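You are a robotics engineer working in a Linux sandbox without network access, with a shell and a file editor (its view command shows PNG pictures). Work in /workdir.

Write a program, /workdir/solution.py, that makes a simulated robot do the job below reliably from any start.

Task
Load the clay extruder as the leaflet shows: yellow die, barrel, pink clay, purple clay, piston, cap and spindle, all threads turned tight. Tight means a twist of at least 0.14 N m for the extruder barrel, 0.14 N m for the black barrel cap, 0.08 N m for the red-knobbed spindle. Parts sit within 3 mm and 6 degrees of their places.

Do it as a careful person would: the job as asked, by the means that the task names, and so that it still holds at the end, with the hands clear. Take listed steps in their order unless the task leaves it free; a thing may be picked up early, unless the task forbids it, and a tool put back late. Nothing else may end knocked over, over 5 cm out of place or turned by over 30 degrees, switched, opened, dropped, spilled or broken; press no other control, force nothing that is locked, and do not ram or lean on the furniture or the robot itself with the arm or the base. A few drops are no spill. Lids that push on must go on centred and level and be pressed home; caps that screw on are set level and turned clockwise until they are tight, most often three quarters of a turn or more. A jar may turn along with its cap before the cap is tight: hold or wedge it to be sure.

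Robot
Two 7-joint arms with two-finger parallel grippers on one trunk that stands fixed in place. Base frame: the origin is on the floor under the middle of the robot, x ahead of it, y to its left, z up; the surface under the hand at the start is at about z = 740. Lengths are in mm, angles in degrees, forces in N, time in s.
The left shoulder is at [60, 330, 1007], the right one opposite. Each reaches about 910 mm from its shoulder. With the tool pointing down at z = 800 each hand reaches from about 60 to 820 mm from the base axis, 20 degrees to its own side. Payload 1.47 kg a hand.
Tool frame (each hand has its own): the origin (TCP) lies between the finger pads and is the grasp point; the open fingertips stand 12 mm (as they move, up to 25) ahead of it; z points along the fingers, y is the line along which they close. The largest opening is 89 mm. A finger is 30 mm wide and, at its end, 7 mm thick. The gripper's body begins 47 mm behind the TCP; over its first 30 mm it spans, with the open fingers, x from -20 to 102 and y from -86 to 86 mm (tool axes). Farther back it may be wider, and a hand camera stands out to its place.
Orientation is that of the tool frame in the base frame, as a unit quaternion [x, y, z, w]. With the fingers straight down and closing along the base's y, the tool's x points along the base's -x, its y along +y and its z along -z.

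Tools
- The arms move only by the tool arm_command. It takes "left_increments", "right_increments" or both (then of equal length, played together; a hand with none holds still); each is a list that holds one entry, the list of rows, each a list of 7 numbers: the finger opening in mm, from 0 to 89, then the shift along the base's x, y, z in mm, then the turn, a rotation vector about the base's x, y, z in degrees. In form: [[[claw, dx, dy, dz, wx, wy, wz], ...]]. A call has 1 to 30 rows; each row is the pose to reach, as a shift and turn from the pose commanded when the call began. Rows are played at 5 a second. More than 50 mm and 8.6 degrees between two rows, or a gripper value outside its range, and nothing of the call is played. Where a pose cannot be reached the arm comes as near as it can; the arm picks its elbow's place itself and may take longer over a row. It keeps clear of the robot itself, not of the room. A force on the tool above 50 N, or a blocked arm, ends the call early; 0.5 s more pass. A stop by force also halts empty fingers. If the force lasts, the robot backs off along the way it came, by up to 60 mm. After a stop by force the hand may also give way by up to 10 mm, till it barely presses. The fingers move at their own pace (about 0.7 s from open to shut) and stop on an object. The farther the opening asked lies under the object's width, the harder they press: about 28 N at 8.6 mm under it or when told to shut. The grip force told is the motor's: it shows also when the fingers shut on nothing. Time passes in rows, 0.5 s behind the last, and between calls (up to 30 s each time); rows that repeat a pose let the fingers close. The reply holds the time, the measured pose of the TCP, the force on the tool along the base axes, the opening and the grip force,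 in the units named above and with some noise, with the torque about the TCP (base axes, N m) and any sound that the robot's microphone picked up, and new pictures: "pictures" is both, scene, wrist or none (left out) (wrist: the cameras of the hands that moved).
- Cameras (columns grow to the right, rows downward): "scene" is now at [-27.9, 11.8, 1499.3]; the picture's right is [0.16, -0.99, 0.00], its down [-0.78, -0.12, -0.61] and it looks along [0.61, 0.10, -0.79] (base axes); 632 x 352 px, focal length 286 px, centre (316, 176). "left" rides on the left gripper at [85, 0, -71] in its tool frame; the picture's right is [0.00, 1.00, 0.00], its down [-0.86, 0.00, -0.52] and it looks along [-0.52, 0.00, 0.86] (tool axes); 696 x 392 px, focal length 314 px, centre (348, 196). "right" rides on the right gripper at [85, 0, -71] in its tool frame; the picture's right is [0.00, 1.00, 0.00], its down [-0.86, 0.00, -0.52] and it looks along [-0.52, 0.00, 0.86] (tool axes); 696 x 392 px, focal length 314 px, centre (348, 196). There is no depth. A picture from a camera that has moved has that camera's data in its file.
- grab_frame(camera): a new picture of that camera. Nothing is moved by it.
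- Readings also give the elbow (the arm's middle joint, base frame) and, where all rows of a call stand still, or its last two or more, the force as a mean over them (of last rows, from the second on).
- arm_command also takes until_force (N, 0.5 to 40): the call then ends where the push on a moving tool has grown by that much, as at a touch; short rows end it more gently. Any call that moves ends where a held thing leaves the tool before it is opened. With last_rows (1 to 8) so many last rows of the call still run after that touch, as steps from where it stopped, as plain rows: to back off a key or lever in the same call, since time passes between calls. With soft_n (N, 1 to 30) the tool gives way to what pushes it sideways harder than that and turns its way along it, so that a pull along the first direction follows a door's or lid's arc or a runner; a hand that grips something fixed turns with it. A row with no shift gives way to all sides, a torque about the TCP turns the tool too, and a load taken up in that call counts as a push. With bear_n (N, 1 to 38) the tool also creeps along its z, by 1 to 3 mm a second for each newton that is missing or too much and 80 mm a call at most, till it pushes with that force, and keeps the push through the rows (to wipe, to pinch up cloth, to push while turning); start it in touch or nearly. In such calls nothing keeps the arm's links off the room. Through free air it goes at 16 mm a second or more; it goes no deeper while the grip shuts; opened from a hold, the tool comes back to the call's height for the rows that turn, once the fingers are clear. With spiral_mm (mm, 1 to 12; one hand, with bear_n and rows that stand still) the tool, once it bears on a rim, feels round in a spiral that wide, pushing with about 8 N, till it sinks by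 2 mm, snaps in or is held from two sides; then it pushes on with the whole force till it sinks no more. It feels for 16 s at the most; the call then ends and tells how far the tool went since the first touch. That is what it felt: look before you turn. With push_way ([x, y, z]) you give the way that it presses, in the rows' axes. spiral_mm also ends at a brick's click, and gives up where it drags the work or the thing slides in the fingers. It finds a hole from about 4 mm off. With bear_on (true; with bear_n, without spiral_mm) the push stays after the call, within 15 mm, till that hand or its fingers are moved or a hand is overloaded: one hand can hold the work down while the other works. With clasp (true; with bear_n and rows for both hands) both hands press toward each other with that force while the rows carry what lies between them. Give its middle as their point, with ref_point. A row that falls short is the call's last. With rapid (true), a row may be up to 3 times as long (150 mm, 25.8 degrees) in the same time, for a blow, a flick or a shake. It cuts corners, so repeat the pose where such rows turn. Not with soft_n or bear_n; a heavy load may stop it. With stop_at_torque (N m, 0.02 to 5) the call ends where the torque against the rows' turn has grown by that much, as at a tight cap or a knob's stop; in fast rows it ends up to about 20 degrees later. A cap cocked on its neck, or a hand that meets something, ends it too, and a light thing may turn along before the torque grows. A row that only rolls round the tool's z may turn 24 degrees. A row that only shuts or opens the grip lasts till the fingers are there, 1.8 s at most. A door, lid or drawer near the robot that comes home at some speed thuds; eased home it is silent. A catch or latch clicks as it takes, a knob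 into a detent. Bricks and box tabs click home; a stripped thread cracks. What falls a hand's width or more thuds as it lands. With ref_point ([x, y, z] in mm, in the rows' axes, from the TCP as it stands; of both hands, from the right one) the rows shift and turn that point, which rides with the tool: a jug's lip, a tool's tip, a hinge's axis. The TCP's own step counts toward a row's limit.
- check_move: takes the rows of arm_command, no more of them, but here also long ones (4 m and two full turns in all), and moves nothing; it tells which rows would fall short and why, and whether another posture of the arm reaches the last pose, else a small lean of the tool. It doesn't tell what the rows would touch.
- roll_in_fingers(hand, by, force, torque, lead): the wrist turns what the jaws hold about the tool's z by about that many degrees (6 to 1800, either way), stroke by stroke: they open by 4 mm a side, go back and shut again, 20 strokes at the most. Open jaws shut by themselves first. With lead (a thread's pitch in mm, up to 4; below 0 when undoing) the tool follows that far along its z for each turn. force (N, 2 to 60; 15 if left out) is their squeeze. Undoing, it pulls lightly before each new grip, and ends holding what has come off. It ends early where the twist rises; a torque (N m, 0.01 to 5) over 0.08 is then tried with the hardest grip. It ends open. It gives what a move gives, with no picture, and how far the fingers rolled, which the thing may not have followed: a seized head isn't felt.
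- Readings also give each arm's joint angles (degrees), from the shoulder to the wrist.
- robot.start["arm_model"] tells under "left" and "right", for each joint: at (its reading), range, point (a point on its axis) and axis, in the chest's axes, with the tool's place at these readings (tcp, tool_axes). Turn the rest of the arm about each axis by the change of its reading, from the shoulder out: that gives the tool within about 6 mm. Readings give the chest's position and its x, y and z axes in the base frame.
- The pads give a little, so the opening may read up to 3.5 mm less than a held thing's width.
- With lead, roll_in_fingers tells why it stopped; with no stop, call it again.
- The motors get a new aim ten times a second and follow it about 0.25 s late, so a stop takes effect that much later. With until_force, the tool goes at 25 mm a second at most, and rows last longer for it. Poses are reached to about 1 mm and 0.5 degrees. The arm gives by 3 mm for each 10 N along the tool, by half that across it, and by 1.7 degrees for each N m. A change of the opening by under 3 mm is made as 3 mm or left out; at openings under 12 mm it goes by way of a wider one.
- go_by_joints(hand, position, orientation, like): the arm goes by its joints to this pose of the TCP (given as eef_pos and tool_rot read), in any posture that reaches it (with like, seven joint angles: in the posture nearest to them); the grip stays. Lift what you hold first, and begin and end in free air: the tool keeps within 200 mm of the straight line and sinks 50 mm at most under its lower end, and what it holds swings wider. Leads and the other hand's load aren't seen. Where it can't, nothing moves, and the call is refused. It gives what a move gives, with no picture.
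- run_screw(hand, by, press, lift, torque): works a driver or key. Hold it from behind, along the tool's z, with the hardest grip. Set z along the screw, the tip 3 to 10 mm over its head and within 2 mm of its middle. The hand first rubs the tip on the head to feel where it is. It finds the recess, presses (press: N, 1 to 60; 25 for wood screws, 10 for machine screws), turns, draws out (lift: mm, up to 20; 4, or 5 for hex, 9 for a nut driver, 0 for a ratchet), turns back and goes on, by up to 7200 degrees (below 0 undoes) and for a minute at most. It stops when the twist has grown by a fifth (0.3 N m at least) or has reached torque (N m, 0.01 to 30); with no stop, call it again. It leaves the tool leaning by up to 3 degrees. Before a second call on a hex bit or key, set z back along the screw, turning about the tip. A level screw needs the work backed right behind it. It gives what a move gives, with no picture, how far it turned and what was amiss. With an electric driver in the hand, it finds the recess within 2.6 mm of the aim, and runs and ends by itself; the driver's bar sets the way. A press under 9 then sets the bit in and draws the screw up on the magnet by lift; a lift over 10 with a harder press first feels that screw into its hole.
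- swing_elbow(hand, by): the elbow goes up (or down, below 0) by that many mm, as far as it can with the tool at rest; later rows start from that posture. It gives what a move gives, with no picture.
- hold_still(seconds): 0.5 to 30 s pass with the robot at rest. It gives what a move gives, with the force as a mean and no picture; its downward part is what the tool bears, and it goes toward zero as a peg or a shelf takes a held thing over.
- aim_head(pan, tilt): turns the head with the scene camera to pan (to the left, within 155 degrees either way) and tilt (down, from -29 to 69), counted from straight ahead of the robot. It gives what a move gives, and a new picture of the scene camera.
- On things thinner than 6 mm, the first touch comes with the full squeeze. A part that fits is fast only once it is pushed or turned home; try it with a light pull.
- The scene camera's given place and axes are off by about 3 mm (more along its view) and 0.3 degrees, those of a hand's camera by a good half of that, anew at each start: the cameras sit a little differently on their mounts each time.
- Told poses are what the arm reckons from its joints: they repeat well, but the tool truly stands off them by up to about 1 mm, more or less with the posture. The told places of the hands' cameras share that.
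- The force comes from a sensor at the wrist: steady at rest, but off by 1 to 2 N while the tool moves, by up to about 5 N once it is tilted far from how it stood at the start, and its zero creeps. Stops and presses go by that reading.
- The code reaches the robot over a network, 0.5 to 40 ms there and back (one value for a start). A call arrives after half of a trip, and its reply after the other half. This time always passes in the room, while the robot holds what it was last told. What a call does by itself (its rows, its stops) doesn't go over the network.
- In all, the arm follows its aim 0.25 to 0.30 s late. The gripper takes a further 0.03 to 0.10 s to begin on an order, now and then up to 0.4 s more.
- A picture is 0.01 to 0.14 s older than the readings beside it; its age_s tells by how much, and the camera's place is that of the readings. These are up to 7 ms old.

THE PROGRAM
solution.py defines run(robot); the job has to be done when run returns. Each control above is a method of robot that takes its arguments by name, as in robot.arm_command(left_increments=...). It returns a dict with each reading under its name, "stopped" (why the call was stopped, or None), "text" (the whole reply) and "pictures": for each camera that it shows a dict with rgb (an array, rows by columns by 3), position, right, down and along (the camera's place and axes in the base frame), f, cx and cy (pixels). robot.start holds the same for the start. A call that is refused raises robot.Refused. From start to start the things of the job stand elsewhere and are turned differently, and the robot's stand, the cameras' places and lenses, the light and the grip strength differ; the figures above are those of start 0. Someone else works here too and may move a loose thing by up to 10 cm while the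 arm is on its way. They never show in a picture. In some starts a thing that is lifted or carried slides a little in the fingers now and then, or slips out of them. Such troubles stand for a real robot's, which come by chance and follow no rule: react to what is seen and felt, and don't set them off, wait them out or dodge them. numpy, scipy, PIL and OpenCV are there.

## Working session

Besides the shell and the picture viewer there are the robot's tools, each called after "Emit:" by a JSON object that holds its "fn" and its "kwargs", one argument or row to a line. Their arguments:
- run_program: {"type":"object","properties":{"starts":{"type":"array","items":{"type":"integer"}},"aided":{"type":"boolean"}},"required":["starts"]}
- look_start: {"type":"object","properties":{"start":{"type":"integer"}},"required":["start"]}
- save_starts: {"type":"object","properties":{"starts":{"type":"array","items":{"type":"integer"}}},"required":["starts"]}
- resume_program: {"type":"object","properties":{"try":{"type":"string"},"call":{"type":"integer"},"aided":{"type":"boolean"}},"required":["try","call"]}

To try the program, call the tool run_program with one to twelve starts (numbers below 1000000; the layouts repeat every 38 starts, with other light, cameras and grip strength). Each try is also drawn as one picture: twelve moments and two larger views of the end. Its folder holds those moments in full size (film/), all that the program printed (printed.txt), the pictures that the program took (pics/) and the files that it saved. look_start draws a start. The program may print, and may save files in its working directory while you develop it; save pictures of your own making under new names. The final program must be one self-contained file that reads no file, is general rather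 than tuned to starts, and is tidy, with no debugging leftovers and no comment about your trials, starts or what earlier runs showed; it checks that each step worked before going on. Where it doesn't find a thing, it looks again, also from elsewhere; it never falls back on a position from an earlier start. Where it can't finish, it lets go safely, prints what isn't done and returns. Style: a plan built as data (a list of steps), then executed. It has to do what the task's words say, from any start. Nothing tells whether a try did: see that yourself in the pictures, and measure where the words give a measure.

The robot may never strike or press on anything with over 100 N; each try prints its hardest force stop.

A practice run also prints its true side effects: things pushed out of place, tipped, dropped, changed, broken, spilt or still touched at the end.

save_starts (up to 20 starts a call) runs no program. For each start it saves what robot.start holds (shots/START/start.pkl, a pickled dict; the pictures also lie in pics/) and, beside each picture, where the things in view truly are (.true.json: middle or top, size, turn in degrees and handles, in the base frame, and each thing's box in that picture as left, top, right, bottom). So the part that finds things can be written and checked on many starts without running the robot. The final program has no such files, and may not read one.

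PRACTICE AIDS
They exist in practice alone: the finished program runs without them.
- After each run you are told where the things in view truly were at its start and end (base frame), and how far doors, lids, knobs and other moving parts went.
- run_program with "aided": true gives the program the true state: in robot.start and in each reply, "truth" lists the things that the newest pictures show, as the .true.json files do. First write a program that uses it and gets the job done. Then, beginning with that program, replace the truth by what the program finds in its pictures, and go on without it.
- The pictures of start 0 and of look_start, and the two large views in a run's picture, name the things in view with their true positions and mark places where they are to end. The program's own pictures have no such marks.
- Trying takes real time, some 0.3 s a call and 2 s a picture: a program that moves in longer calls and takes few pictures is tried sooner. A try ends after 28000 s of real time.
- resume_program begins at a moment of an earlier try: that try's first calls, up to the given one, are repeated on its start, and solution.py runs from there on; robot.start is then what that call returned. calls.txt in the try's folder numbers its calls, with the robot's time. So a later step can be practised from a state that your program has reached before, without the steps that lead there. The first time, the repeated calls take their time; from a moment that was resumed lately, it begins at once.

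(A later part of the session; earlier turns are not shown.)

```bash
cd /workdir && cat src/a_geometry.py src/b1_models.py src/b2_vision.py
```

```text
import copy
import functools
import itertools
from typing import NamedTuple

import cv2
import numpy as np
from scipy import ndimage
from scipy.optimize import least_squares, linear_sum_assignment
from scipy.spatial.transform import Rotation

X, Y, Z = np.eye(3)


class Failed(Exception):
    """A step, or one attempt at it, did not work."""


class Refusal(Failed):
    """The robot would not carry out a call."""


# ------------------------------------------------------------------ geometry

def unit(v):
    return np.asarray(v, float) / np.maximum(np.linalg.norm(v, axis=-1, keepdims=True), 1e-9)


def turn(axis, degrees):
    return Rotation.from_rotvec(np.asarray(axis, float) * degrees, degrees=True).as_matrix()


def angle(a, b):
    return float(np.degrees(np.arccos(np.clip(unit(a) @ unit(b), -1, 1))))


def bearing(v):
    return float(np.degrees(np.arctan2(v[1], v[0])))


def heading(degrees):
    return turn(Z, degrees) @ X


def upright_frame(axis, across=None):
    """Axes with that z; their y is level, or else as near as can be to the direction across."""
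    y = np.cross(Z, heading(bearing(axis))) if across is None else across
    x = unit(np.cross(y, axis))
    return np.c_[x, np.cross(unit(axis), x), unit(axis)]


def swing(a, b):
    """The shortest rotation that takes direction a to direction b."""
    return Rotation.align_vectors([b], [a])[0].as_matrix()


class Pose:
    """A rigid frame. The operator @ chains frames or maps points."""

    def __init__(self, p=(0, 0, 0), R=np.eye(3)):
        self.p, self.R = np.array(p, float), np.array(R, float)
        self.x, self.y, self.z = self.R.T

    def __matmul__(self, other):
        if isinstance(other, Pose):
            return Pose(self @ other.p, self.R @ other.R)
        return np.asarray(other, float) @ self.R.T + self.p

    def inv(self):
        return Pose(-self.R.T @ self.p, self.R.T)

    def shifted(self, by):
        return Pose(self.p + by, self.R)

    def turned(self, R, about=None):
        about = self.p if about is None else np.asarray(about)
        return Pose(about + R @ (self.p - about), R @ self.R)

    def nudged(self, d):
        """Shifted by d[:3] and turned by the rotation vector d[3:], in its own axes."""
        return self @ Pose(d[:3], turn(d[3:], 1))

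    def moved(self, way):
        """Shifted by way[:3] and turned by the rotation vector way[3:], in base axes."""
        return Pose(self.p + way[:3], turn(way[3:], 1) @ self.R)

    def way_to(self, other):
        """Shift and rotation vector, in base axes, from this frame to the other."""
        spin = Rotation.from_matrix(other.R @ self.R.T).as_rotvec(degrees=True)
        return np.r_[other.p - self.p, spin]


def tool_axes(camera_side, pitch=0.0):
    """Fingers down and the camera toward that bearing, then pitched up toward it."""
    return turn(Z, camera_side) @ turn(Y, -pitch) @ turn(X, 180)


# -------------------------------------------------------------------- shapes

def outside(excess):
    """Signed distance to a solid, from how far a point lies beyond each pair of its faces."""
    beyond = np.sqrt(sum(np.maximum(e, 0) ** 2 for e in excess))
    return beyond + np.minimum(np.maximum.reduce(excess), 0)


class Drum:
    """A round piece about the z axis, with eased rims and perhaps six flats."""

    def __init__(self, colours, radius, low, high, ease=0.7, flats=0.0):
        self.colours, self.radius, self.low, self.high = colours.split(), radius, low, high
        a = np.radians(np.arange(0, 360, 10))
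        r = radius - flats * np.sin(3 * a) ** 2
        self.corners = np.vstack([
            np.c_[(r - inset) * np.cos(a), (r - inset) * np.sin(a), np.full(len(a), z)]
            for inset, z in ((ease, low), (0, low + ease), (0, high - ease), (ease, high))])

    def distance(self, p):
        return outside([np.hypot(p[..., 0], p[..., 1]) - self.radius,
                        np.maximum(p[..., 2] - self.high, self.low - p[..., 2])])

    def raised(self, by):
        other = copy.copy(self)
        other.low, other.high, other.corners = self.low + by, self.high + by, self.corners + by * Z
        return other

    def skin(self, spacing):
        rims = self.corners.reshape(4, -1, 3)
        return np.vstack([
            *np.linspace(rims[1], rims[2], int((self.high - self.low) / spacing) + 2),
            *[rim * [k, k, 1] for rim in rims[::3] for k in np.arange(1, 0, -spacing / self.radius)]])


class Box:
    """A block between two opposite corners, perhaps with eased edges."""

    def __init__(self, colours, one, other, ease=0.0):
        self.colours = colours.split()
        self.low, self.high = np.sort(np.array([one, other], float), 0)
        self.corners = np.stack(np.meshgrid(*zip(self.low, self.high)), -1).reshape(-1, 3)
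        if ease:
            inward = ease * np.sign(self.corners.mean(0) - self.corners)
            self.corners = np.vstack([self.corners + inward * (1 - axis) for axis in (X, Y, Z)])

    def distance(self, p):
        return outside([np.maximum(p[..., k] - self.high[k], self.low[k] - p[..., k]) for k in range(3)])

    def skin(self, spacing):
        ticks = [np.linspace(a, b, int(np.ceil((b - a) / spacing)) + 1)
                 for a, b in zip(self.low, self.high)]
        p = np.stack(np.meshgrid(*ticks), -1).reshape(-1, 3)
        return p[self.distance(p) > -1e-6]


class Thing:
    """A known shape. Its pieces are looked for in pictures; its bulk is only kept clear of.

    rests are the tilts of its z axis at which it lies on a flat top.
    """

    def __init__(self, name, pieces, bulk=(), rests=(0,), pose=None):
        self.name, self.pieces, self.bulk, self.solids = name, pieces, bulk, [*pieces, *bulk]
        self.rests, self.pose = rests, pose
        self.corners = np.vstack([solid.corners for solid in self.solids])
        self.size = np.linalg.norm(self.corners, axis=1).max()

    def skin(self):
        return np.vstack([solid.skin(3.0) for solid in self.solids])

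    def distance(self, points):
        local = self.pose.inv() @ points
        return np.minimum.reduce([solid.distance(local) for solid in self.solids])

    def resting(self, place, R):
        """Its pose with these axes when its lowest point is at the height of the place."""
        return Pose(place - Z * (self.corners @ R[2]).min(), R)


def clearance(points, things, limit=60.0):
    """How far each point is from the nearest of the things, up to a limit."""
    gap = np.full(points.shape[:-1], limit)
    for thing in things:
        near = np.linalg.norm(points - thing.pose.p, axis=-1) < thing.size + limit
        gap[near] = np.minimum(gap[near], thing.distance(points[near]))
    return gap


def hidden(points, eye, things):
    """Which points have one of the things between them and the eye."""
    sight = points[:, None] + unit(eye - points)[:, None] * np.geomspace(2, 180, 24)[:, None]
    return (clearance(sight, things, 2.0) < 1.0).any(1)


def fingertip(opening):
    """How far the fingertips stand ahead of the TCP; the fingers swing on links."""
    return np.sqrt(55.0 ** 2 - (opening / 2 - 9) ** 2) - 30.0


def finger_boxes(opening):
    tip, y = fingertip(opening), opening / 2
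    return [Box("", (-x, side * (y + inner), tip - back), (x, side * (y + outer), tip - front))
            for side in (1, -1) for x, inner, outer, front, back in (
                (15.5, 0, 7.7, 0, 20), (15.5, 0, 14, 20, 38), (18, 1, 28, 38, 56), (18, 8, 42, 56, 85))]


PALM = [Box("", *corners) for corners in (
    [(-24, -56, -80), (24, 56, -47)], [(-14, -80, -100), (14, 80, -55)],
    [(-40, -58, -150), (40, 58, -80)], [(-62, -22, -122), (-38, 22, -76)],
    [(70, -13, -86), (102, 13, -50)], [(35, -6, -95), (75, 6, -70)],
    [(-45, -45, -290), (45, 45, -150)])]


@functools.cache
def hand_points(opening):
    """Points all over the gripper, its camera and the wrist, in the tool frame."""
    boxes = [*finger_boxes(opening), *PALM]
    return np.vstack([box.skin(np.clip(-box.high[2] / 4 + 8, 5.2, 30)) for box in boxes])

# -------------------------------------------------------------------- vision

# Log red/green and log blue/green of each material, counted from those of the work top.
HUES = {
    "top": [(0.02, 0.02), (-0.04, -0.03), (0.05, -0.05), (-0.06, -0.12), (0.08, 0.04)],
    "steel": [(-0.08, 0.11), (-0.11, 0.16)],
    "blue": [(-0.25, 0.19), (-0.4, 0.25)],
    "yellow": [(0.08, -0.6), (0.1, -1.0), (-0.08, -0.42), (0.22, -0.85)],
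    "pink": [(0.13, 0.25), (0.28, 0.26), (0.42, 0.28)],
    "purple": [(0.08, 0.44), (0.2, 0.55)],
    "red": [(0.55, 0.04), (0.9, 0.0)],
    "green": [(-0.5, -0.2), (-0.8, -0.3)],
    "wood": [(0.16, -0.19), (0.27, -0.3)],
}
LABELS = [*HUES, "black", "glare", "hand"]


def log_colours(rgb):
    """Log brightness, log red/green and log blue/green."""
    log = np.log(cv2.GaussianBlur(rgb.astype(np.float32), (0, 0), 0.9) + 4)
    return np.dstack([log.mean(2), log[..., 0] - log[..., 1], log[..., 2] - log[..., 1]])


def sample(image, uv, method=cv2.INTER_LINEAR):
    uv = uv.astype(np.float32)
    return cv2.remap(image, uv[..., 0], uv[..., 1], method, borderMode=cv2.BORDER_REPLICATE)


class View:
    """A picture of a hand camera, with the camera's pose and a material label for each pixel."""

    def __init__(self, picture, tool, mount, opening, cast=None):
        self.rgb = picture["rgb"].astype(np.float32)
        self.tool, self.camera = tool, tool @ mount
        self.f, self.centre = picture["f"], np.array([picture["cx"], picture["cy"]]) - 0.5
        self.size = np.array(self.rgb.shape[1::-1])
        self.hand = self.own_fingers(opening)
        self.screens = []
        colours = log_colours(self.rgb)
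        typical = np.median(colours[~self.hand], 0)
        self.cast = typical[1:] if cast is None else cast
        self.bright = colours[..., 0] - typical[0]
        self.hue = colours[..., 1:] - self.cast
        gaps = [np.min([((self.hue - np.float32(h)) ** 2).sum(2) for h in hues], 0)
                for hues in HUES.values()]
        self.labels = np.argmin(gaps, 0).astype(np.uint8)
        grey = self.has("top", "steel")
        self.labels[self.has("steel") & (self.bright < -0.4) | grey & (self.bright < -0.9)] = (
            LABELS.index("black"))
        self.labels[grey & (self.rgb[..., :2].min(2) > 236)] = LABELS.index("glare")
        self.labels[self.hand] = LABELS.index("hand")

    def has(self, *colours):
        return np.isin(self.labels, [LABELS.index(colour) for colour in colours])

    def likeness(self, piece):
        """1 where a pixel has the piece's colour, and a half where glare leaves that open."""
        table = [1.0 if name in piece.colours else 0.5 * (name == "glare") for name in LABELS]
        return np.float32(table)[self.labels]

    def brownness(self):
        """From 0 on the pale yellow table to 1 on the brown board."""
        return np.clip(self.hue.sum(2) / 0.25 + 0.5, 0, 1)

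    def project(self, points):
        q = self.camera.inv() @ points
        return q[..., :2] / np.maximum(q[..., 2:], 5) * self.f + self.centre

    def at_height(self, uv, z):
        ray = np.insert((np.asarray(uv) - self.centre) / self.f, 2, 1, -1) @ self.camera.R.T
        return self.camera.p + ray * (z - self.camera.p[2]) / np.minimum(ray[..., 2:], -0.05)

    def shows(self, points):
        uv = self.project(points)
        within = ((uv > 3) & (uv < self.size - 4)).all(-1)
        pixel = np.clip(uv, 0, self.size - 1).astype(int)
        return within & ~self.hand[pixel[..., 1], pixel[..., 0]]

    def cover(self, *clouds):
        """Mask of what the convex hulls of these point sets cover."""
        mask = np.zeros(self.rgb.shape[:2], np.uint8)
        for cloud in clouds:
            uv = np.clip(self.project(cloud), -2000, 2000)
            cv2.fillConvexPoly(mask, cv2.convexHull(np.int32(uv * 8)), 1, shift=3)
        return mask > 0

    def own_fingers(self, opening):
        tip, y = fingertip(opening), opening / 2
        boxes = [Box("", (-17, y - 0.3, tip - 60), (17, y + 10, tip)),
                 Box("", (-18, y + 1, tip - 70), (19, y + 30, tip - 34))]
        return self.cover(*[self.tool @ (box.corners * [1, side, 1])
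                            for box in boxes for side in (1, -1)])

    def outline(self, pieces, pose):
        """Points on the visible outline of a shape: places, picture normals, and the piece of each."""
        clouds = [pose @ piece.corners for piece in pieces]
        if not any(self.shows(cloud).any() for cloud in clouds) and len(clouds[0]) > 8:
            return
        flats = [self.project(cloud).astype(np.float32) for cloud in clouds]
        hulls = [cv2.convexHull(flat, returnPoints=False)[:, 0] for flat in flats]
        sides = [np.roll(flat[hull], -1, 0) - flat[hull] for flat, hull in zip(flats, hulls)]
        normals = [unit(side[:, ::-1] * [1, -1]) for side in sides]
        for k, piece in enumerate(pieces):
            hull = np.r_[hulls[k], hulls[k][0]]
            run = np.r_[0, np.cumsum(np.linalg.norm(sides[k], axis=1))]
            at = np.arange(0, run[-1], max(2.0, run[-1] / 160))
            points = np.transpose([np.interp(at, run, c) for c in clouds[k][hull].T])
            normal = normals[k][np.searchsorted(run, at, "right") - 1]
            free, uv = self.shows(points), self.project(points)
            if self.screens:
                free &= ~hidden(points, self.camera.p, self.screens)
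            for j in set(range(len(pieces))) - {k}:
                free &= ((uv[:, None] - flats[j][hulls[j]]) * normals[j]).sum(2).max(1) > 1.5
            if free.any():
                yield points[free], normal[free], piece

    def edges(self, points, normals, colours, reach):
        """For outline points: how many pixels off the true edge is along the normal, and how clear."""
        t = np.arange(-reach - 3, reach + 3.1, 0.5)
        uv = self.project(points)[:, None] + normals[:, None] * t[:, None]
        along = normals[:, None, ::-1] * [0.8, -0.8]
        line = sum(sample(self.rgb, uv + k * along) for k in (-1, 0, 1))
        line = line @ np.transpose([[0.33, 0.33, 0.33], [1.5, -1.5, 0], [0, -1.5, 1.5]])
        line /= line[..., 0].mean(1)[:, None, None] + 30
        step = np.linalg.norm(ndimage.gaussian_filter1d(line, 2.2, 1, order=1, mode="nearest"), axis=2)
        clarity = step / (step + 0.04)
        labels = sample(self.labels, uv, cv2.INTER_NEAREST)
        merit = clarity - 0.3 * (t / (reach + 1)) ** 2
        if colours:
            vote = np.array([1.0 if name in colours else 0.0 if name in ("glare", "hand", "black")
                             else -1.0 for name in LABELS])
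            merit = merit + np.cumsum(vote[labels], 1) * 0.06
        peak = (step >= np.roll(step, 1, 1)) & (step >= np.roll(step, -1, 1))
        merit = np.where(abs(t) > reach, -9, merit + 0.15 * peak)
        rows, k = np.arange(len(points)), merit.argmax(1)
        a, b, c = (step[rows, k + j] for j in (-1, 0, 1))
        fine = np.clip((a - c) / np.minimum(2 * (a - 2 * b + c), -1e-9), -0.5, 0.5)
        clear = labels[rows, k] != LABELS.index("hand")
        return t[k] + 0.5 * fine, clarity[rows, k] * clear * np.where(peak[rows, k], 1, 0.5)

    def slopes(self, points, normals, centre):
        """Pixels that outline points move along their normals per mm and per degree about a centre."""
        q = self.camera.inv() @ points
        push = np.c_[normals, -(normals * q[:, :2]).sum(1) / q[:, 2]] * self.f / q[:, 2:]
        push = push @ self.camera.R.T
        return np.c_[push, np.radians(np.cross(points - centre, push))]


def fit(pieces, pose, views, freedom, axes=np.eye(3), reaches=(8, 6, 4, 3, 2, 2)):
    """Fit a shape's outline to the pictures. Returns its pose and a quality from 0 to 1.

    freedom is how far it may stray: mm along and degrees about each of the axes.
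    """
    frame = np.kron(np.eye(2), axes)
    stiffness = frame / np.maximum(freedom, 1e-3) ** 2 @ frame.T
    anchor, quality = pose, 0.0
    for reach in reaches:
        found = [(view.slopes(points, normals, pose.p), *view.edges(points, normals, piece.colours, reach))
                 for view in views for points, normals, piece in view.outline(pieces, pose)]
        if not found:
            return pose, 0.0
        slope, off, clarity = map(np.concatenate, zip(*found))
        step = np.zeros(6)
        for scale in (reach, reach / 2, reach / 3):
            weight = clarity / (1 + ((off - slope @ step) / scale) ** 2) ** 2
            step = np.linalg.solve(slope.T * weight @ slope + stiffness,
                                   slope.T * weight @ off + stiffness @ pose.way_to(anchor))
        pose = pose.moved(step)
        hits = np.minimum(clarity / 0.5, 1) * np.exp(-(off - slope @ step) ** 2 / 1.5)
        quality = hits.sum() / max(len(hits), 30)
    return pose, float(quality)


def finger_edges(opening):
    """Points on the outline of the open fingers in the tool frame, and which way is out."""
    y = opening / 2
    lines = [((15, y + 2.5, 10.23), (15, y + 5.5, 10.23), (0, 0, 1)),
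             ((11, y + 0.56, 11.28), (-11, y + 0.56, 11.17), (0, -1, 0)),
             ((-15.67, y + 0.56, 7), (-15.67, y + 0.56, -17), (0, -1, 0)),
             ((15, y + 7.64, 9), (15, y + 7.64, -2), (0, 1, 0))]
    for side in (1, -1):
        for a, b, out in np.array(lines) * [1, side, 1]:
            yield np.linspace(a, b, 8), out


def calibrate(picture, mount, opening):
    """The camera's true place on the hand, from where the open fingers appear."""
    view = View(picture, Pose(), mount, opening)
    grey, nudge = view.rgb.mean(2), np.zeros(6)
    for reach, ceiling in ((13, 110), (6, 255), (3, 255), (3, 255)):
        seen, t = [], np.arange(-reach, reach + 0.1, 0.1)
        for points, out in finger_edges(opening):
            uv = view.project(points)
            normal = unit((uv[-1] - uv[0])[::-1] * [1, -1])
            normal *= np.sign(normal @ (view.project(points[0] + out) - uv[0]))
            line = sample(np.minimum(grey, ceiling), uv[:, None] + np.outer(t, normal))
            off = t[ndimage.gaussian_filter1d(line, 7, 1, order=1, mode="nearest").argmax(1)]
            seen.append((points, normal, uv @ normal + off))

        def misfit(d):
            view.camera = mount.nudged(d)
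            gaps = [view.project(points) @ normal - edge for points, normal, edge in seen]
            return np.r_[np.ravel(gaps) / 0.3, d / [1.3, 1.3, 2, 0.12, 0.12, 0.12]]

        nudge = least_squares(misfit, nudge, loss="soft_l1").x
    return mount.nudged(nudge), np.median(abs(misfit(nudge))) * 0.3
```

```bash
cd /workdir && cat src/b3_scene.py src/c_arm.py
```

```text
# --------------------------------------------------------------------- scene

TABLE_HEIGHT = 740.0
BOSS_HEIGHT = TABLE_HEIGHT + 77
FOUND = 0.45
CELL = 2.0
MAP = np.moveaxis(np.mgrid[280:1000:CELL, -660:660:CELL, 757:758], 0, -1)[:, :, 0]


class Overhead:
    """Some views laid over a zone of a level map of the work top."""

    def __init__(self, views, zone=True):
        self.views = views
        self.pixels = [view.project(MAP) for view in views]
        self.seen = [view.shows(MAP) & zone for view in views]

    def mean(self, image_of):
        total = sum(sample(np.float32(image_of(view)), uv) * seen
                    for view, uv, seen in zip(self.views, self.pixels, self.seen))
        return np.float32(total / np.maximum(sum(self.seen), 1))

    def colours(self, pieces):
        return [self.mean(lambda view: view.likeness(piece)) for piece in pieces]

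    def matches(self, pieces, maps, attitudes, count):
        """The best (attitude, place) pairs: the footprint is filled on the maps, its surround is not."""
        filled = np.argwhere(maps[0] > 0.3)
        if not len(filled):
            return []
        pad = int(2 * max(abs(piece.corners).max() for piece in pieces) / CELL)
        window = tuple(map(slice, np.maximum(filled.min(0) - pad, 0), filled.max(0) + pad))
        seen = np.float32(np.any(self.seen, 0))

        def share(image, mask):
            inside, known = (cv2.filter2D(layer[window], -1, np.float32(mask / mask.sum()),
                                          borderType=cv2.BORDER_CONSTANT) for layer in (image, seen))
            return inside / np.maximum(known, 0.6)

        found, best = [], []
        for R in attitudes:
            masks, band = footprints(pieces, R)
            merit = (np.mean([share(image, mask) for image, mask in zip(maps, masks)], 0)
                     - 0.7 * share(np.max(maps, 0), band))
            peaks = (merit == cv2.dilate(merit, np.ones((13, 13)))) & (merit > 0.2)
            found += [(value, R, place) for value, place in zip(merit[peaks], MAP[window][peaks])]
        for value, R, place in sorted(found, key=lambda item: -item[0]):
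            if sum(np.linalg.norm(place - other) < 20 for _, other in best) < 2:
                best.append((R, place))
            if len(best) == count:
                break
        return best


def footprints(pieces, R):
    """Map masks of the turned pieces as seen from above, and of a band round them all."""
    flats = [piece.corners @ R[:2].T / CELL for piece in pieces]
    middle = int(max(abs(flat).max() for flat in flats)) + 5
    masks = np.zeros((len(pieces), 2 * middle + 1, 2 * middle + 1), np.uint8)
    for mask, flat in zip(masks, flats):
        cv2.fillConvexPoly(mask, cv2.convexHull(np.int32((flat[:, ::-1] + middle) * 8)), 1, shift=3)
    whole = masks.any(0)
    return masks, ndimage.binary_dilation(whole, iterations=4) & ~whole


def rated_fit(pieces, pose, views, freedom, **options):
    """A fit whose quality also counts how much of the shape has the right colours."""
    pose, quality = fit(pieces, pose, views, freedom, **options)
    right = np.concatenate([view.likeness(piece)[view.cover(pose @ piece.corners) & ~view.hand]
                            for view in views for piece in pieces])
    return pose, quality * min(1.0, right.sum() / (0.65 * len(right) + 20))


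def best_fit(fits):
    return max(fits, key=lambda pair: pair[1], default=(None, 0.0))


class Scene:
    """The things on the table, and where they were last seen."""

    def __init__(self):
        self.table = Thing("table", [Box("", (-3000, -3000, -100), (3000, 3000, 0))],
                           pose=Pose(Z * TABLE_HEIGHT))
        self.board = Thing("work board", [Box("", (-150, -300, -9), (150, 300, 0))],
                           [Box("", (35, -255, 0), (75, -215, 30))])
        self.leaflet = Thing("leaflet", [Box("steel glare", (0, -210, 0), (2, 210, 286))],
                             [Box("", (0, -210, 0), (150, 210, 286))])
        self.stand = Thing("stand", [Box("blue", (-50, -62, -65.5), (62, 62, -58), ease=1.3),
                                     Drum("steel glare", 16.5, -12, 0, ease=0.3)],
                           [Drum("", 24, -24, -12), Box("", (0, -21, -58), (52, 21, -12))])
        self.parts = {part.name: part for part in (
            Thing("yellow die", [Drum("yellow", 11.9, -5.5, 5.5)], rests=(0, 90)),
            Thing("barrel", [Drum("steel", 14.4, -17.8, 42), Drum("steel", 21.4, -42, -22.4),
                             Drum("steel", 20.4, -22.4, -17.8)], rests=(96, 0, 180)),
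            Thing("pink clay", [Drum("pink", 9.4, -11, 11, ease=1.2)], rests=(0, 90)),
            Thing("purple clay", [Drum("purple", 9.4, -11, 11, ease=1.2)], rests=(0, 90)),
            Thing("piston", [Drum("yellow wood", 9.7, -8, 8)], rests=(0, 90)),
            Thing("cap", [Drum("black", 19.2, -9.5, 9.5)], rests=(0, 90)),
            Thing("spindle", [Drum("red", 17, 20.3, 34, ease=1.6, flats=2.2),
                              Drum("steel black glare", 3.0, -33.5, 15.5)],
                  [Drum("", 7.5, 15.5, 20.3)], rests=(77, 180)),
            Thing("green die", [Drum("green", 11.9, -5.5, 5.5)]),
            Thing("red die", [Drum("red", 11.9, -5.5, 5.5)]))}

    def ground(self, place):
        """The point of the table, the board or the stand's plate that is under a place."""
        heights = [TABLE_HEIGHT]
        for thing in (self.board, self.stand):
            plate, local = thing.pieces[0], thing.pose.inv() @ np.r_[place[:2], 0]
            if (plate.low < local)[:2].all() and (local < plate.high)[:2].all():
                heights.append(thing.pose.p[2] + plate.high[2])
        return np.r_[place[:2], max(heights)]

    def heights(self, place, reach):
        """The heights of the ground round a place."""
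        return {round(self.ground(place + reach * heading(way))[2]) for way in range(0, 360, 45)}

    def find_fixtures(self, views):
        """Find the board, the stand and the leaflet, which all face the robot. Tells if all are known."""
        above = Overhead(views)
        facing = [turn(Z, yaw) for yaw in (-8, -4, 0, 4, 8)]
        plate, foot = self.stand.pieces[:1], [Box("steel glare", (0, -210, 0), (30, 210, 0))]
        for thing, key, maps, height, lean in (
                (self.board, self.board.pieces, [above.mean(View.brownness)], 9, 0),
                (self.stand, plate, above.colours(plate), 77, 0),
                (self.leaflet, foot, above.colours(foot), 0, 22)):
            pose, quality = best_fit(
                fit(thing.pieces, Pose([*place[:2], TABLE_HEIGHT + height], R @ turn(Y, lean)), views,
                    [10, 20, 0, 0, 0, 4], reaches=(14, 10, 6, 4, 3, 2))
                for R, place in above.matches(key, maps, facing, 4))
            thing.quality = quality
            if quality > 0.3:
                thing.pose = pose
        return all(thing.pose for thing in (self.board, self.stand, self.leaflet))

    def things(self, *but):
        everything = [self.table, self.board, self.leaflet, self.stand, *self.parts.values()]
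        return [thing for thing in everything if thing.pose and thing not in but]

    def mount(self, part, height):
        """Count a part as a piece of the extruder from now on."""
        stand, pieces = self.stand, [piece.raised(height) for piece in part.pieces]
        self.stand = Thing(stand.name, stand.pieces + pieces, stand.bulk, pose=stand.pose)
        del self.parts[part.name]

    @property
    def top(self):
        return self.stand.corners[:, 2].max()

    def on_axis(self, height):
        return self.stand.pose.shifted(height * Z)

    def rim(self, radius):
        """A circle round the axis, level with the extruder's top."""
        return self.on_axis(self.top) @ [radius * heading(way) for way in range(0, 360, 20)]

    def bore_shows(self, part, views):
        """Whether the shiny bore mirrors that part's colour rather than that of the part before it."""
        shares = [np.concatenate([view.has(*piece.colours)[view.cover(self.rim(8))] for view in views]).mean()
                  for piece in (part.pieces[0], self.stand.pieces[-1])]
        self.shares = shares
        return shares[0] > max(0.1, shares[1])

    def find_extruder(self, views, screens):
        """Measure where the extruder stands now: first its plate, then what is on top."""
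        for view in views:
            view.screens = screens
        plate, *top = self.stand.pieces
        last = Pose([*self.stand.pose.p[:2], BOSS_HEIGHT], self.stand.pose.R)
        above = Overhead(views)
        turns = [turn(Z, yaw) @ last.R for yaw in range(-30, 31, 10)]
        guesses = [Pose([*place[:2], BOSS_HEIGHT], R)
                   for R, place in above.matches([plate], above.colours([plate]), turns, 2)]
        pose, quality = best_fit(rated_fit([plate], guess, views, [10, 10, 0, 0, 0, 5])
                                 for guess in [last, *guesses])
        self.stand.quality = quality
        if quality < 0.2:
            raise Failed("the extruder is not where it was")
        self.stand.pose = fit(top, pose, views, [1, 1, 0.2, 0, 0, 0], reaches=(4, 3, 2, 2))[0]

    def settle(self, part, guess, views):
        """Fit a part that is about at the guess: resting on a flat top, or leaning at an edge."""
        level = abs(guess.z[2]) > 0.99
        axes = turn(Z, bearing(guess.z))
        starts = [part.resting(np.r_[guess.p[:2], z], guess.R) for z in self.heights(guess.p, 7)]
        if part.size > 30 and not level:
            starts += [guess.shifted(7 * way * axes[:, 0]).nudged([0, 0, 0, 0, 0, 20 * way]) for way in (1, -1)]
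        fits = [rated_fit(part.pieces, start, views, [8, 8, 0.3, 20 * (not level), 0, 20], axes=axes)
                for start in starts]
        pose, quality = best_fit(fits)
        fits = [(pose, quality + 0.04) for pose, quality in fits]
        if quality > 0.12 and len(self.heights(pose.p, part.size + 3)) > 1:
            ways = [25 * heading(way) for way in range(0, 360, 90)] if level else np.outer([-9, 0, 9], axes[:, 1])
            fits += [rated_fit(part.pieces, pose.turned(turn(way, 1)), views, [6, 6, 6, 20, 20, 20]) for way in ways]
        return best_fit((pose, quality - self.doubt(part, pose)) for pose, quality in fits)

    def doubt(self, part, pose):
        """A mark-down for a pose that floats, sinks into something, or leans on nothing."""
        skin = pose @ part.skin
        gaps = sorted(thing.distance(skin).min() for thing in (self.table, self.board, self.stand))
        leans = 6 < angle(pose.z * np.sign(pose.z[2]), Z) < 60
        return 0.07 * sum(max(0, abs(gap) - 1.5) for gap in gaps[:1 + leans])

    def candidates(self, part, above):
        """Fits of a part where it was, and wherever its colours show."""
        maps, guesses = above.colours(part.pieces), []
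        for tilt in part.rests:
            ways = range(0, 360 if part.size > 30 else 180, 15) if tilt % 180 else [0]
            attitudes = [turn(Z, way) @ turn(Y, tilt) for way in ways]
            guesses += [part.resting(self.ground(place), R)
                        for R, place in above.matches(part.pieces, maps, attitudes, 4)]
        fits = [self.settle(part, guess, above.views) for guess in guesses]
        if part.pose:
            pose, quality = rated_fit(part.pieces, part.pose, above.views, [4, 4, 4, 6, 6, 6])
            fits.append((pose, quality - self.doubt(part, pose)))
        return fits

    def update(self, views, wanted, margin=150.0):
        """Look for the wanted parts, and for those that the views should show, on and round the board.

        Of these, a part that is not found counts as lost.
        """
        for view in views:
            paper = view.cover(self.leaflet.pose @ self.leaflet.pieces[0].corners) & view.has("steel")
            view.labels[paper] = LABELS.index("glare")
            view.hand |= view.cover(*[self.stand.pose @ solid.corners for solid in self.stand.solids[1:]])
            view.labels[view.hand] = LABELS.index("hand")
        parts = [part for part in self.parts.values() if part in wanted
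                 or part.pose and sum(view.shows(part.pose @ part.corners).all() for view in views) > 1]
        zone = (self.board.distance(MAP) < margin) & (self.leaflet.distance(MAP) > 0)
        others = [part for part in self.parts.values() if part.pose and part not in parts]
        above = Overhead(views, zone & (clearance(MAP, others, 5.0) > 2))
        spots, offers = [], {}
        for row, part in enumerate(parts):
            for pose, quality in self.candidates(part, above):
                middle = pose @ part.pieces[0].corners.mean(0)
                near = [k for k, spot in enumerate(spots) if np.linalg.norm(spot - middle) < 14]
                key = (row, near[0] if near else len(spots))
                spots += [] if near else [middle]
                stayed = part.pose is not None and np.linalg.norm(part.pose.p - pose.p) < 15
                merit = quality + 0.15 * stayed
                if merit > offers.get(key, (FOUND,))[0]:
                    offers[key] = (merit, pose)
        merits = np.zeros((len(parts), len(spots) + len(parts)))
        for key, (merit, _) in offers.items():
            merits[key] = merit
        for key in zip(*linear_sum_assignment(merits, maximize=True)):
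            parts[key[0]].quality, parts[key[0]].pose = offers.get(key, (0, None))

# ---------------------------------------------------------------------- arms

UPPER_ARM = np.array([52.5, 0, 293.0])
FOREARM = np.array([-77.5, 0, 342.5])
WRIST_TO_TCP = np.array([-76.0, 0, 246.8])
LINK_RADIUS = 58.0
STRAIGHT_ELBOW = 23.0
OPEN = 89.0
RELEASE = 10.0
STAND_OFF = 45.0
STILL = [np.zeros(6)] * 6

# Ways to leave a pose and to come to one: how far back along the tool, whether up to the height
# of the higher end, and how much higher.
DETOURS = [(0, True, 0), (0, True, 30), (0, True, 70), (70, True, 30), (0, True, 120), (70, False, 0),
           (0, False, 40), (140, False, 0), (70, False, 60), (0, True, 190)]


class Linkage:
    """The kinematics of one arm."""

    def __init__(self, start, name):
        model = start["arm_model"][name]
        self.shoulder = np.add(model["point"][0], start["chest position"])
        self.limits = np.array(model["range"], float)
        self.limits[3, 0] = STRAIGHT_ELBOW
        self.signs = np.where(np.arange(7) % 2, 1, np.sign(model["axis"][0][2]))
        self.side = np.sign(self.shoulder[1])

    def outward(self, point):
        return bearing(np.asarray(point) - self.shoulder)

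    def posture(self, pose, near=None):
        """The most comfortable joint angles for a pose and their cost; (None, inf) if out of reach."""
        def about(axis, radians):
            return Rotation.from_rotvec(np.outer(radians, axis))

        roll = np.radians(np.tile(np.arange(-168, 169, 4.0), 2))
        branch = np.repeat([1, -1], len(roll) // 2)
        hand = Rotation.from_matrix(pose.R) * about(Z, np.pi - roll)
< truncated 34 characters >y(WRIST_TO_TCP) - self.shoulder
        a, b = np.linalg.norm(UPPER_ARM), np.linalg.norm(FOREARM)
        bend = ((reach ** 2).sum(1) - a * a - b * b) / (2 * a * b)
        elbow = np.radians(angle(UPPER_ARM, FOREARM)) + np.arccos(np.clip(bend, -1, 1))
        in_forearm = about(Y, -elbow).apply(UPPER_ARM) + FOREARM
        in_hand = hand.inv().apply(reach)
        cosine = in_forearm[:, 2] / np.hypot(in_hand[:, 0], in_hand[:, 2])
        nod = branch * np.arccos(np.clip(cosine, -1, 1)) - np.arctan2(in_hand[:, 0], in_hand[:, 2])
        across = about(Y, nod).apply(in_hand)
        twist = np.arctan2(0, in_forearm[:, 0]) - np.arctan2(across[:, 1], across[:, 0])
        upper = hand * about(Y, -nod) * about(Z, -twist) * about(Y, -elbow)
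        first, rest = upper.as_euler("ZYZ"), np.c_[elbow, twist, nod, roll]
        flipped = first * [1, -1, 1] + [np.pi, 0, np.pi]
        joints = np.degrees(np.r_[np.c_[first, rest], np.c_[flipped, rest]]) * self.signs
        joints = (joints + 180) % 360 - 180
        margin = np.minimum(joints - self.limits[:, 0], self.limits[:, 1] - joints).min(1)
        elbow_drop = np.tile(a - upper.apply(UPPER_ARM)[:, 2], 2)
        cost = (elbow_drop / 5 + 2 * np.maximum(0, 35 - margin) + 0.1 * abs(joints[:, [2, 4]]).sum(1)
                + np.maximum(0, 20 - abs(joints[:, 5])))
        if near is not None:
            cost = cost + abs(joints - near).sum(1)
        possible = (abs(bend) < 1) & (abs(cosine) < 1) & (reach[:, 2] + self.shoulder[2] > TABLE_HEIGHT + 90)
        cost[~np.tile(possible, 2) | (margin < 10) | (elbow_drop > a)] = np.inf
        best = cost.argmin()
        return (joints[best] if np.isfinite(cost[best]) else None), cost[best]

    def strain(self, *poses):
        return max(self.posture(pose)[1] for pose in poses)

    def chain(self, joints):
        """The elbow, the wrist and the tool's pose at these joint angles."""
        q = joints * self.signs
        upper = turn(Z, q[0]) @ turn(Y, q[1]) @ turn(Z, q[2])
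        forearm = upper @ turn(Y, q[3])
        hand = forearm @ turn(Z, q[4]) @ turn(Y, q[5])
        elbow = self.shoulder + upper @ UPPER_ARM
        wrist = elbow + forearm @ FOREARM
        return elbow, wrist, Pose(wrist + hand @ WRIST_TO_TCP, hand @ turn(Z, q[6] - 180))

    def stages(self, first, last, fineness=1):
        """Poses and joint angles on the way between two postures, with the tool on a straight line."""
        here, there, change = self.chain(first)[2], self.chain(last)[2], last - first
        count = int(np.ceil(fineness * max(abs(change[:6]).max() / 40, abs(change[6]) / 120, 0.1)))
        for share in np.arange(1, count) / count:
            like = first + share * change
            pose = self.chain(like)[2]
            straight = Pose(here.p + share * (there.p - here.p), pose.R)
            joints = self.posture(straight, near=like)[0]
            yield (straight, joints) if joints is not None and abs(joints - like).max() < 40 else (pose, like)
        yield there, last

    def raised(self, pose, height):
        """The pose at that height, drawn in toward the shoulder as far as the reach demands."""
        inward = unit((self.shoulder - pose.p) * [1, 1, 0])
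        bearable = min(self.strain(pose) + 25, 200)
        for draw in range(0, 240, 30):
            high = Pose([*pose.p[:2], max(height, pose.p[2])], pose.R).shifted(draw * inward)
            if self.strain(high) < bearable:
                return high
        return pose


class Arm(Linkage):
    """One arm with its gripper and camera. While it holds a part, hold is that part's pose in the tool."""

    def __init__(self, cell, name):
        super().__init__(cell.robot.start, name)
        self.cell, self.name = cell, name
        self.opening, self.aim = OPEN, self.pose
        self.part = self.hold = self.cast = None
        told = cell.robot.start["pictures"][name]
        axes = np.c_[told["right"], told["down"], told["along"]]
        self.mount = self.pose.inv() @ Pose(told["position"], Rotation.from_matrix(axes).as_matrix())
        self.home = Pose(self.shoulder * [1, 1, 0] + [320, 90 * self.side, 1030], tool_axes(0))

    def read(self, what):
        return np.array(self.cell.reading[f"{self.name}_{what}"], float)

    @property
    def pose(self):
        return Pose(self.read("eef_pos"), Rotation.from_quat(self.read("tool_rot")).as_matrix())

    @property
    def width(self):
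        return float(self.read("gripper_width"))

    @property
    def other(self):
        return next(arm for arm in self.cell.arms if arm is not self)

    def gripping(self):
        return self.read("grip_force") > 5 and self.width > 2.5

    def body(self):
        """The hand and the two long links, as things to keep clear of."""
        elbow, wrist, _ = self.chain(self.read("joint angles"))
        links = [Thing("link", [Drum("", LINK_RADIUS, -40, np.linalg.norm(b - a) + 50)],
                       pose=Pose(a, upright_frame(b - a))) for a, b in ((self.shoulder, elbow), (elbow, wrist))]
        return [Thing("hand", finger_boxes(self.width) + PALM, pose=self.pose), *links]

    def room(self, tool, things, joints=None):
        """The least gap between the things and the hand, what it holds and, given joints, the forearm."""
        points = hand_points(round(self.width))
        if self.part:
            points = np.r_[points, self.hold @ self.part.corners[::3]]
        gap = clearance(tool @ points, things).min()
        return gap if joints is None else min(gap, self.forearm_room(joints, things))

    def forearm_room(self, joints, things):
        elbow, wrist, _ = self.chain(joints)
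        return clearance(np.linspace(elbow, wrist, 9), things, 120.0).min() - LINK_RADIUS

    def surroundings(self):
        return self.cell.scene.things(self.part) + self.other.body()

    def call(self, control, aim=None, **arguments):
        """Run a control, and keep track of the pose that the arm has been told to hold."""
        reply = self.cell.call(control, **arguments)
        held = aim is not None and not reply["stopped"] and abs(aim.way_to(self.pose)).max() < 3
        self.aim = aim if held else self.pose
        if self.part and not self.gripping():
            part, self.part = self.part, None
            raise Failed(f"the {part.name} slipped out of the fingers")
        return reply

    def play(self, steps, **options):
        rows = [[float(self.opening), *map(float, step)] for step in steps]
        yields = options.keys() & {"bear_n", "soft_n", "ref_point"}
        return self.call("arm_command", None if yields else self.aim.moved(steps[-1]),
                         **{f"{self.name}_increments": [rows]}, **options)

    def glide(self, way, stride=40.0, rest=0, **options):
        """A straight move by a shift and a rotation vector. Returns why it stopped early, if it did."""
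        way = np.r_[way, np.zeros(6 - len(way))]
        count = max(np.linalg.norm(way[:3]) / stride, np.linalg.norm(way[3:]) / 8, 1)
        count = min(int(np.ceil(count)), 30 - rest)
        shares = np.r_[np.arange(1, count + 1) / count, np.ones(rest)]
        return self.play(np.outer(shares, way), **options)["stopped"]

    def move(self, pose, stride=40.0, **options):
        """A straight move through free air, which has to arrive."""
        stopped = self.glide(self.aim.way_to(pose), stride, **options)
        miss = self.pose.way_to(pose)
        if stopped or np.linalg.norm(miss[:3]) > 6 or np.linalg.norm(miss[3:]) > 3:
            raise Failed(f"the {self.name} arm did not arrive ({stopped or 'out of reach'})")

    def approach(self, pose, stride=4.0, force=4.0):
        """A slow straight move that ends at a touch. Returns how far short of the pose it ended."""
        self.glide(self.aim.way_to(pose), stride, until_force=force)
        return np.linalg.norm(self.pose.p - pose.p)

    def grip(self, opening):
        self.opening = float(np.clip(opening, 0, OPEN))
        if abs(self.width - self.opening) > 1:
            self.glide([0, 0, 0], rest=4)

    def lift(self, by):
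        """Raise the held part; one that is stuck is let go."""
        goal, part = self.aim.shifted(by * Z), self.part
        if self.approach(goal, force=8) > 4 and self.approach(goal, stride=2, force=6) > 4:
            self.release()
            raise Failed(f"the {part.name} is stuck")

    def release(self):
        """Open the fingers a little and draw them back."""
        if self.part:
            self.part.pose, self.part = self.pose @ self.hold, None
        self.grip(self.width + (RELEASE if self.read("grip_force") > 5 else 0))
        self.approach(self.aim.shifted(-STAND_OFF * self.aim.z), stride=5, force=8)

    def set_down(self):
        """Lower the held part onto whatever is under it, and let go."""
        while self.part and self.approach(self.aim.shifted(-60 * Z), stride=5) < 3:
            pass
        self.release()

    def held_fast(self, idle):
        """Tells whether the held part resists a light pull; idle is the force read while it hung free."""
        for _ in range(5):
            self.glide(Z, rest=2)
            if self.read("wrist_force")[2] < idle - 2.5:
                self.glide(-Z, rest=1)
                return True
        return False

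    def tighten(self, torque, lead):
        """Screw the gripped part down. Tells whether it then resists a slow turn with that torque."""
        self.play(np.outer(np.arange(1, 21), [0, 0, 0, 0, 0, -8]), bear_n=4, stop_at_torque=torque / 2)
        for _ in range(3):
            reply = self.call("roll_in_fingers", hand=self.name, by=900, force=20, torque=torque, lead=lead)
            self.opening = self.width
            if reply["stopped"]:
                break
        self.play(STILL)
        idle = self.read("torque")[2]
        self.grip(0)
        for _ in range(30):
            self.glide([0, 0, 0, 0, 0, -2], rest=3)
            if self.read("torque")[2] - idle >= torque:
                return True
        return False

    def route(self, goal, joints, rise=0):
        """The first way out, across and in to the goal that keeps well clear, else the clearest, if any."""
        things, now, routes = self.surroundings(), self.read("joint angles"), []
        top = max(self.pose.p[2], goal.p[2])
        for back, level, extra in DETOURS:
            up, down = (self.raised(end.shifted(-back * end.z), (top if level else end.p[2]) + extra + rise)
                        for end in (self.pose, goal))
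            first = now if np.linalg.norm(up.p - self.pose.p) < 3 else self.posture(up, now)[0]
            last = self.posture(down, joints)[0]
            if first is None or last is None:
                continue
            postures = [first, *[stage for _, stage in self.stages(first, last)]]
            across = min(self.room(self.chain(q)[2], things, q)
                         for a, b in itertools.pairwise(postures) for q in np.linspace(a, b, 9))
            ends = min(self.room(Pose(p, end.R), things) for end, via in ((self.pose, up), (goal, down))
                       for p in np.linspace(end.p, via.p, 7)[1:])
            routes.append((min(across - 18, 4 * (ends - 2), 0), up, last))
            if routes[-1][0] == 0:
                break
        spare, *route = max(routes, key=lambda route: route[0], default=[-np.inf])
        return route if spare > -12 else None

    def travel(self, goal, rise=0):
        """Go to the goal in its best posture; the other arm makes way unless it holds something."""
        if goal is not self.home and not self.other.part:
            self.other.park()
        joints = self.posture(goal)[0]
        route = None if joints is None else self.route(goal, joints, rise)
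        if not route:
            raise Failed(f"the {self.name} arm has no clear way there")
        up, last = route
        if np.linalg.norm(up.p - self.pose.p) >= 3:
            self.move(up)
        try:
            for pose, like in self.stages(self.read("joint angles"), last, 1 + rise // 40):
                self.call("go_by_joints", pose, hand=self.name, position=pose.p.tolist(),
                          orientation=Rotation.from_matrix(pose.R).as_quat().tolist(), like=like.tolist())
        except Refusal:
            if rise > 60:
                raise
            return self.travel(goal, rise + 40)
        if abs(self.pose.way_to(goal)).max() > 2:
            self.move(goal, stride=8, until_force=8)

    def park(self):
        if np.linalg.norm(self.pose.p - self.home.p) > 20:
            self.travel(self.home)

    def look(self):
        """A view from where the hand is. The first one, over the table, also calibrates the camera."""
        picture = self.play([np.zeros(6)], pictures="wrist")["pictures"][self.name]
        if self.cast is None:
            self.mount, self.residual = calibrate(picture, self.mount, self.width)
        view = View(picture, self.pose, self.mount, self.width, self.cast)
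        self.cast = view.cast
        return view

    def viewpoint(self, target, distance, camera_side, pitch, aside=0.0):
        """The tool pose that has the target in the clear upper part of the picture."""
        camera = Pose(R=tool_axes(camera_side, pitch)) @ self.mount
        return Pose(target - camera @ (unit([aside, -0.14, 1]) * distance), tool_axes(camera_side, pitch))

    def view_pair(self, points, pitches, screens):
        """Two views of the points, from the handiest pair of places where no screen hides them."""
        self.grip(OPEN)
        if not self.other.part:
            self.other.park()
        middle, things, options = points.mean(0), self.surroundings(), []
        for side, pitch, distance in itertools.product(range(-120, 121, 20), pitches, (205, 250, 310)):
            pair = [self.viewpoint(middle, distance, self.outward(middle) + side, pitch, aside)
                    for aside in (-0.42, 0.42)]
            cost = self.strain(*pair) + distance / 2 + abs(pitch - pitches[0]) / 2 + abs(side) / 10
            if np.isfinite(cost):
                blind = np.mean([hidden(points, pose @ self.mount.p, screens) for pose in pair])
                options.append((cost + 300 * blind + self.cell.whim(), pair))
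        for _, pair in sorted(options, key=lambda option: option[0]):
            pair.sort(key=self.strain)
            first = self.posture(pair[0])[0]
            second = self.posture(pair[1], first)[0]
            sweep = zip(np.linspace(pair[0].p, pair[1].p, 6), np.linspace(first, second, 6))
            if (abs(second - first).max() < 70 and all(self.room(Pose(p, pair[0].R), things, q) > 28 for p, q in sweep)
                    and self.route(pair[0], first)):
                self.travel(pair[0])
                view = self.look()
                self.glide(self.aim.way_to(pair[1]))
                return [view, self.look()]
        raise Failed(f"the {self.name} hand has no place to look from")
```

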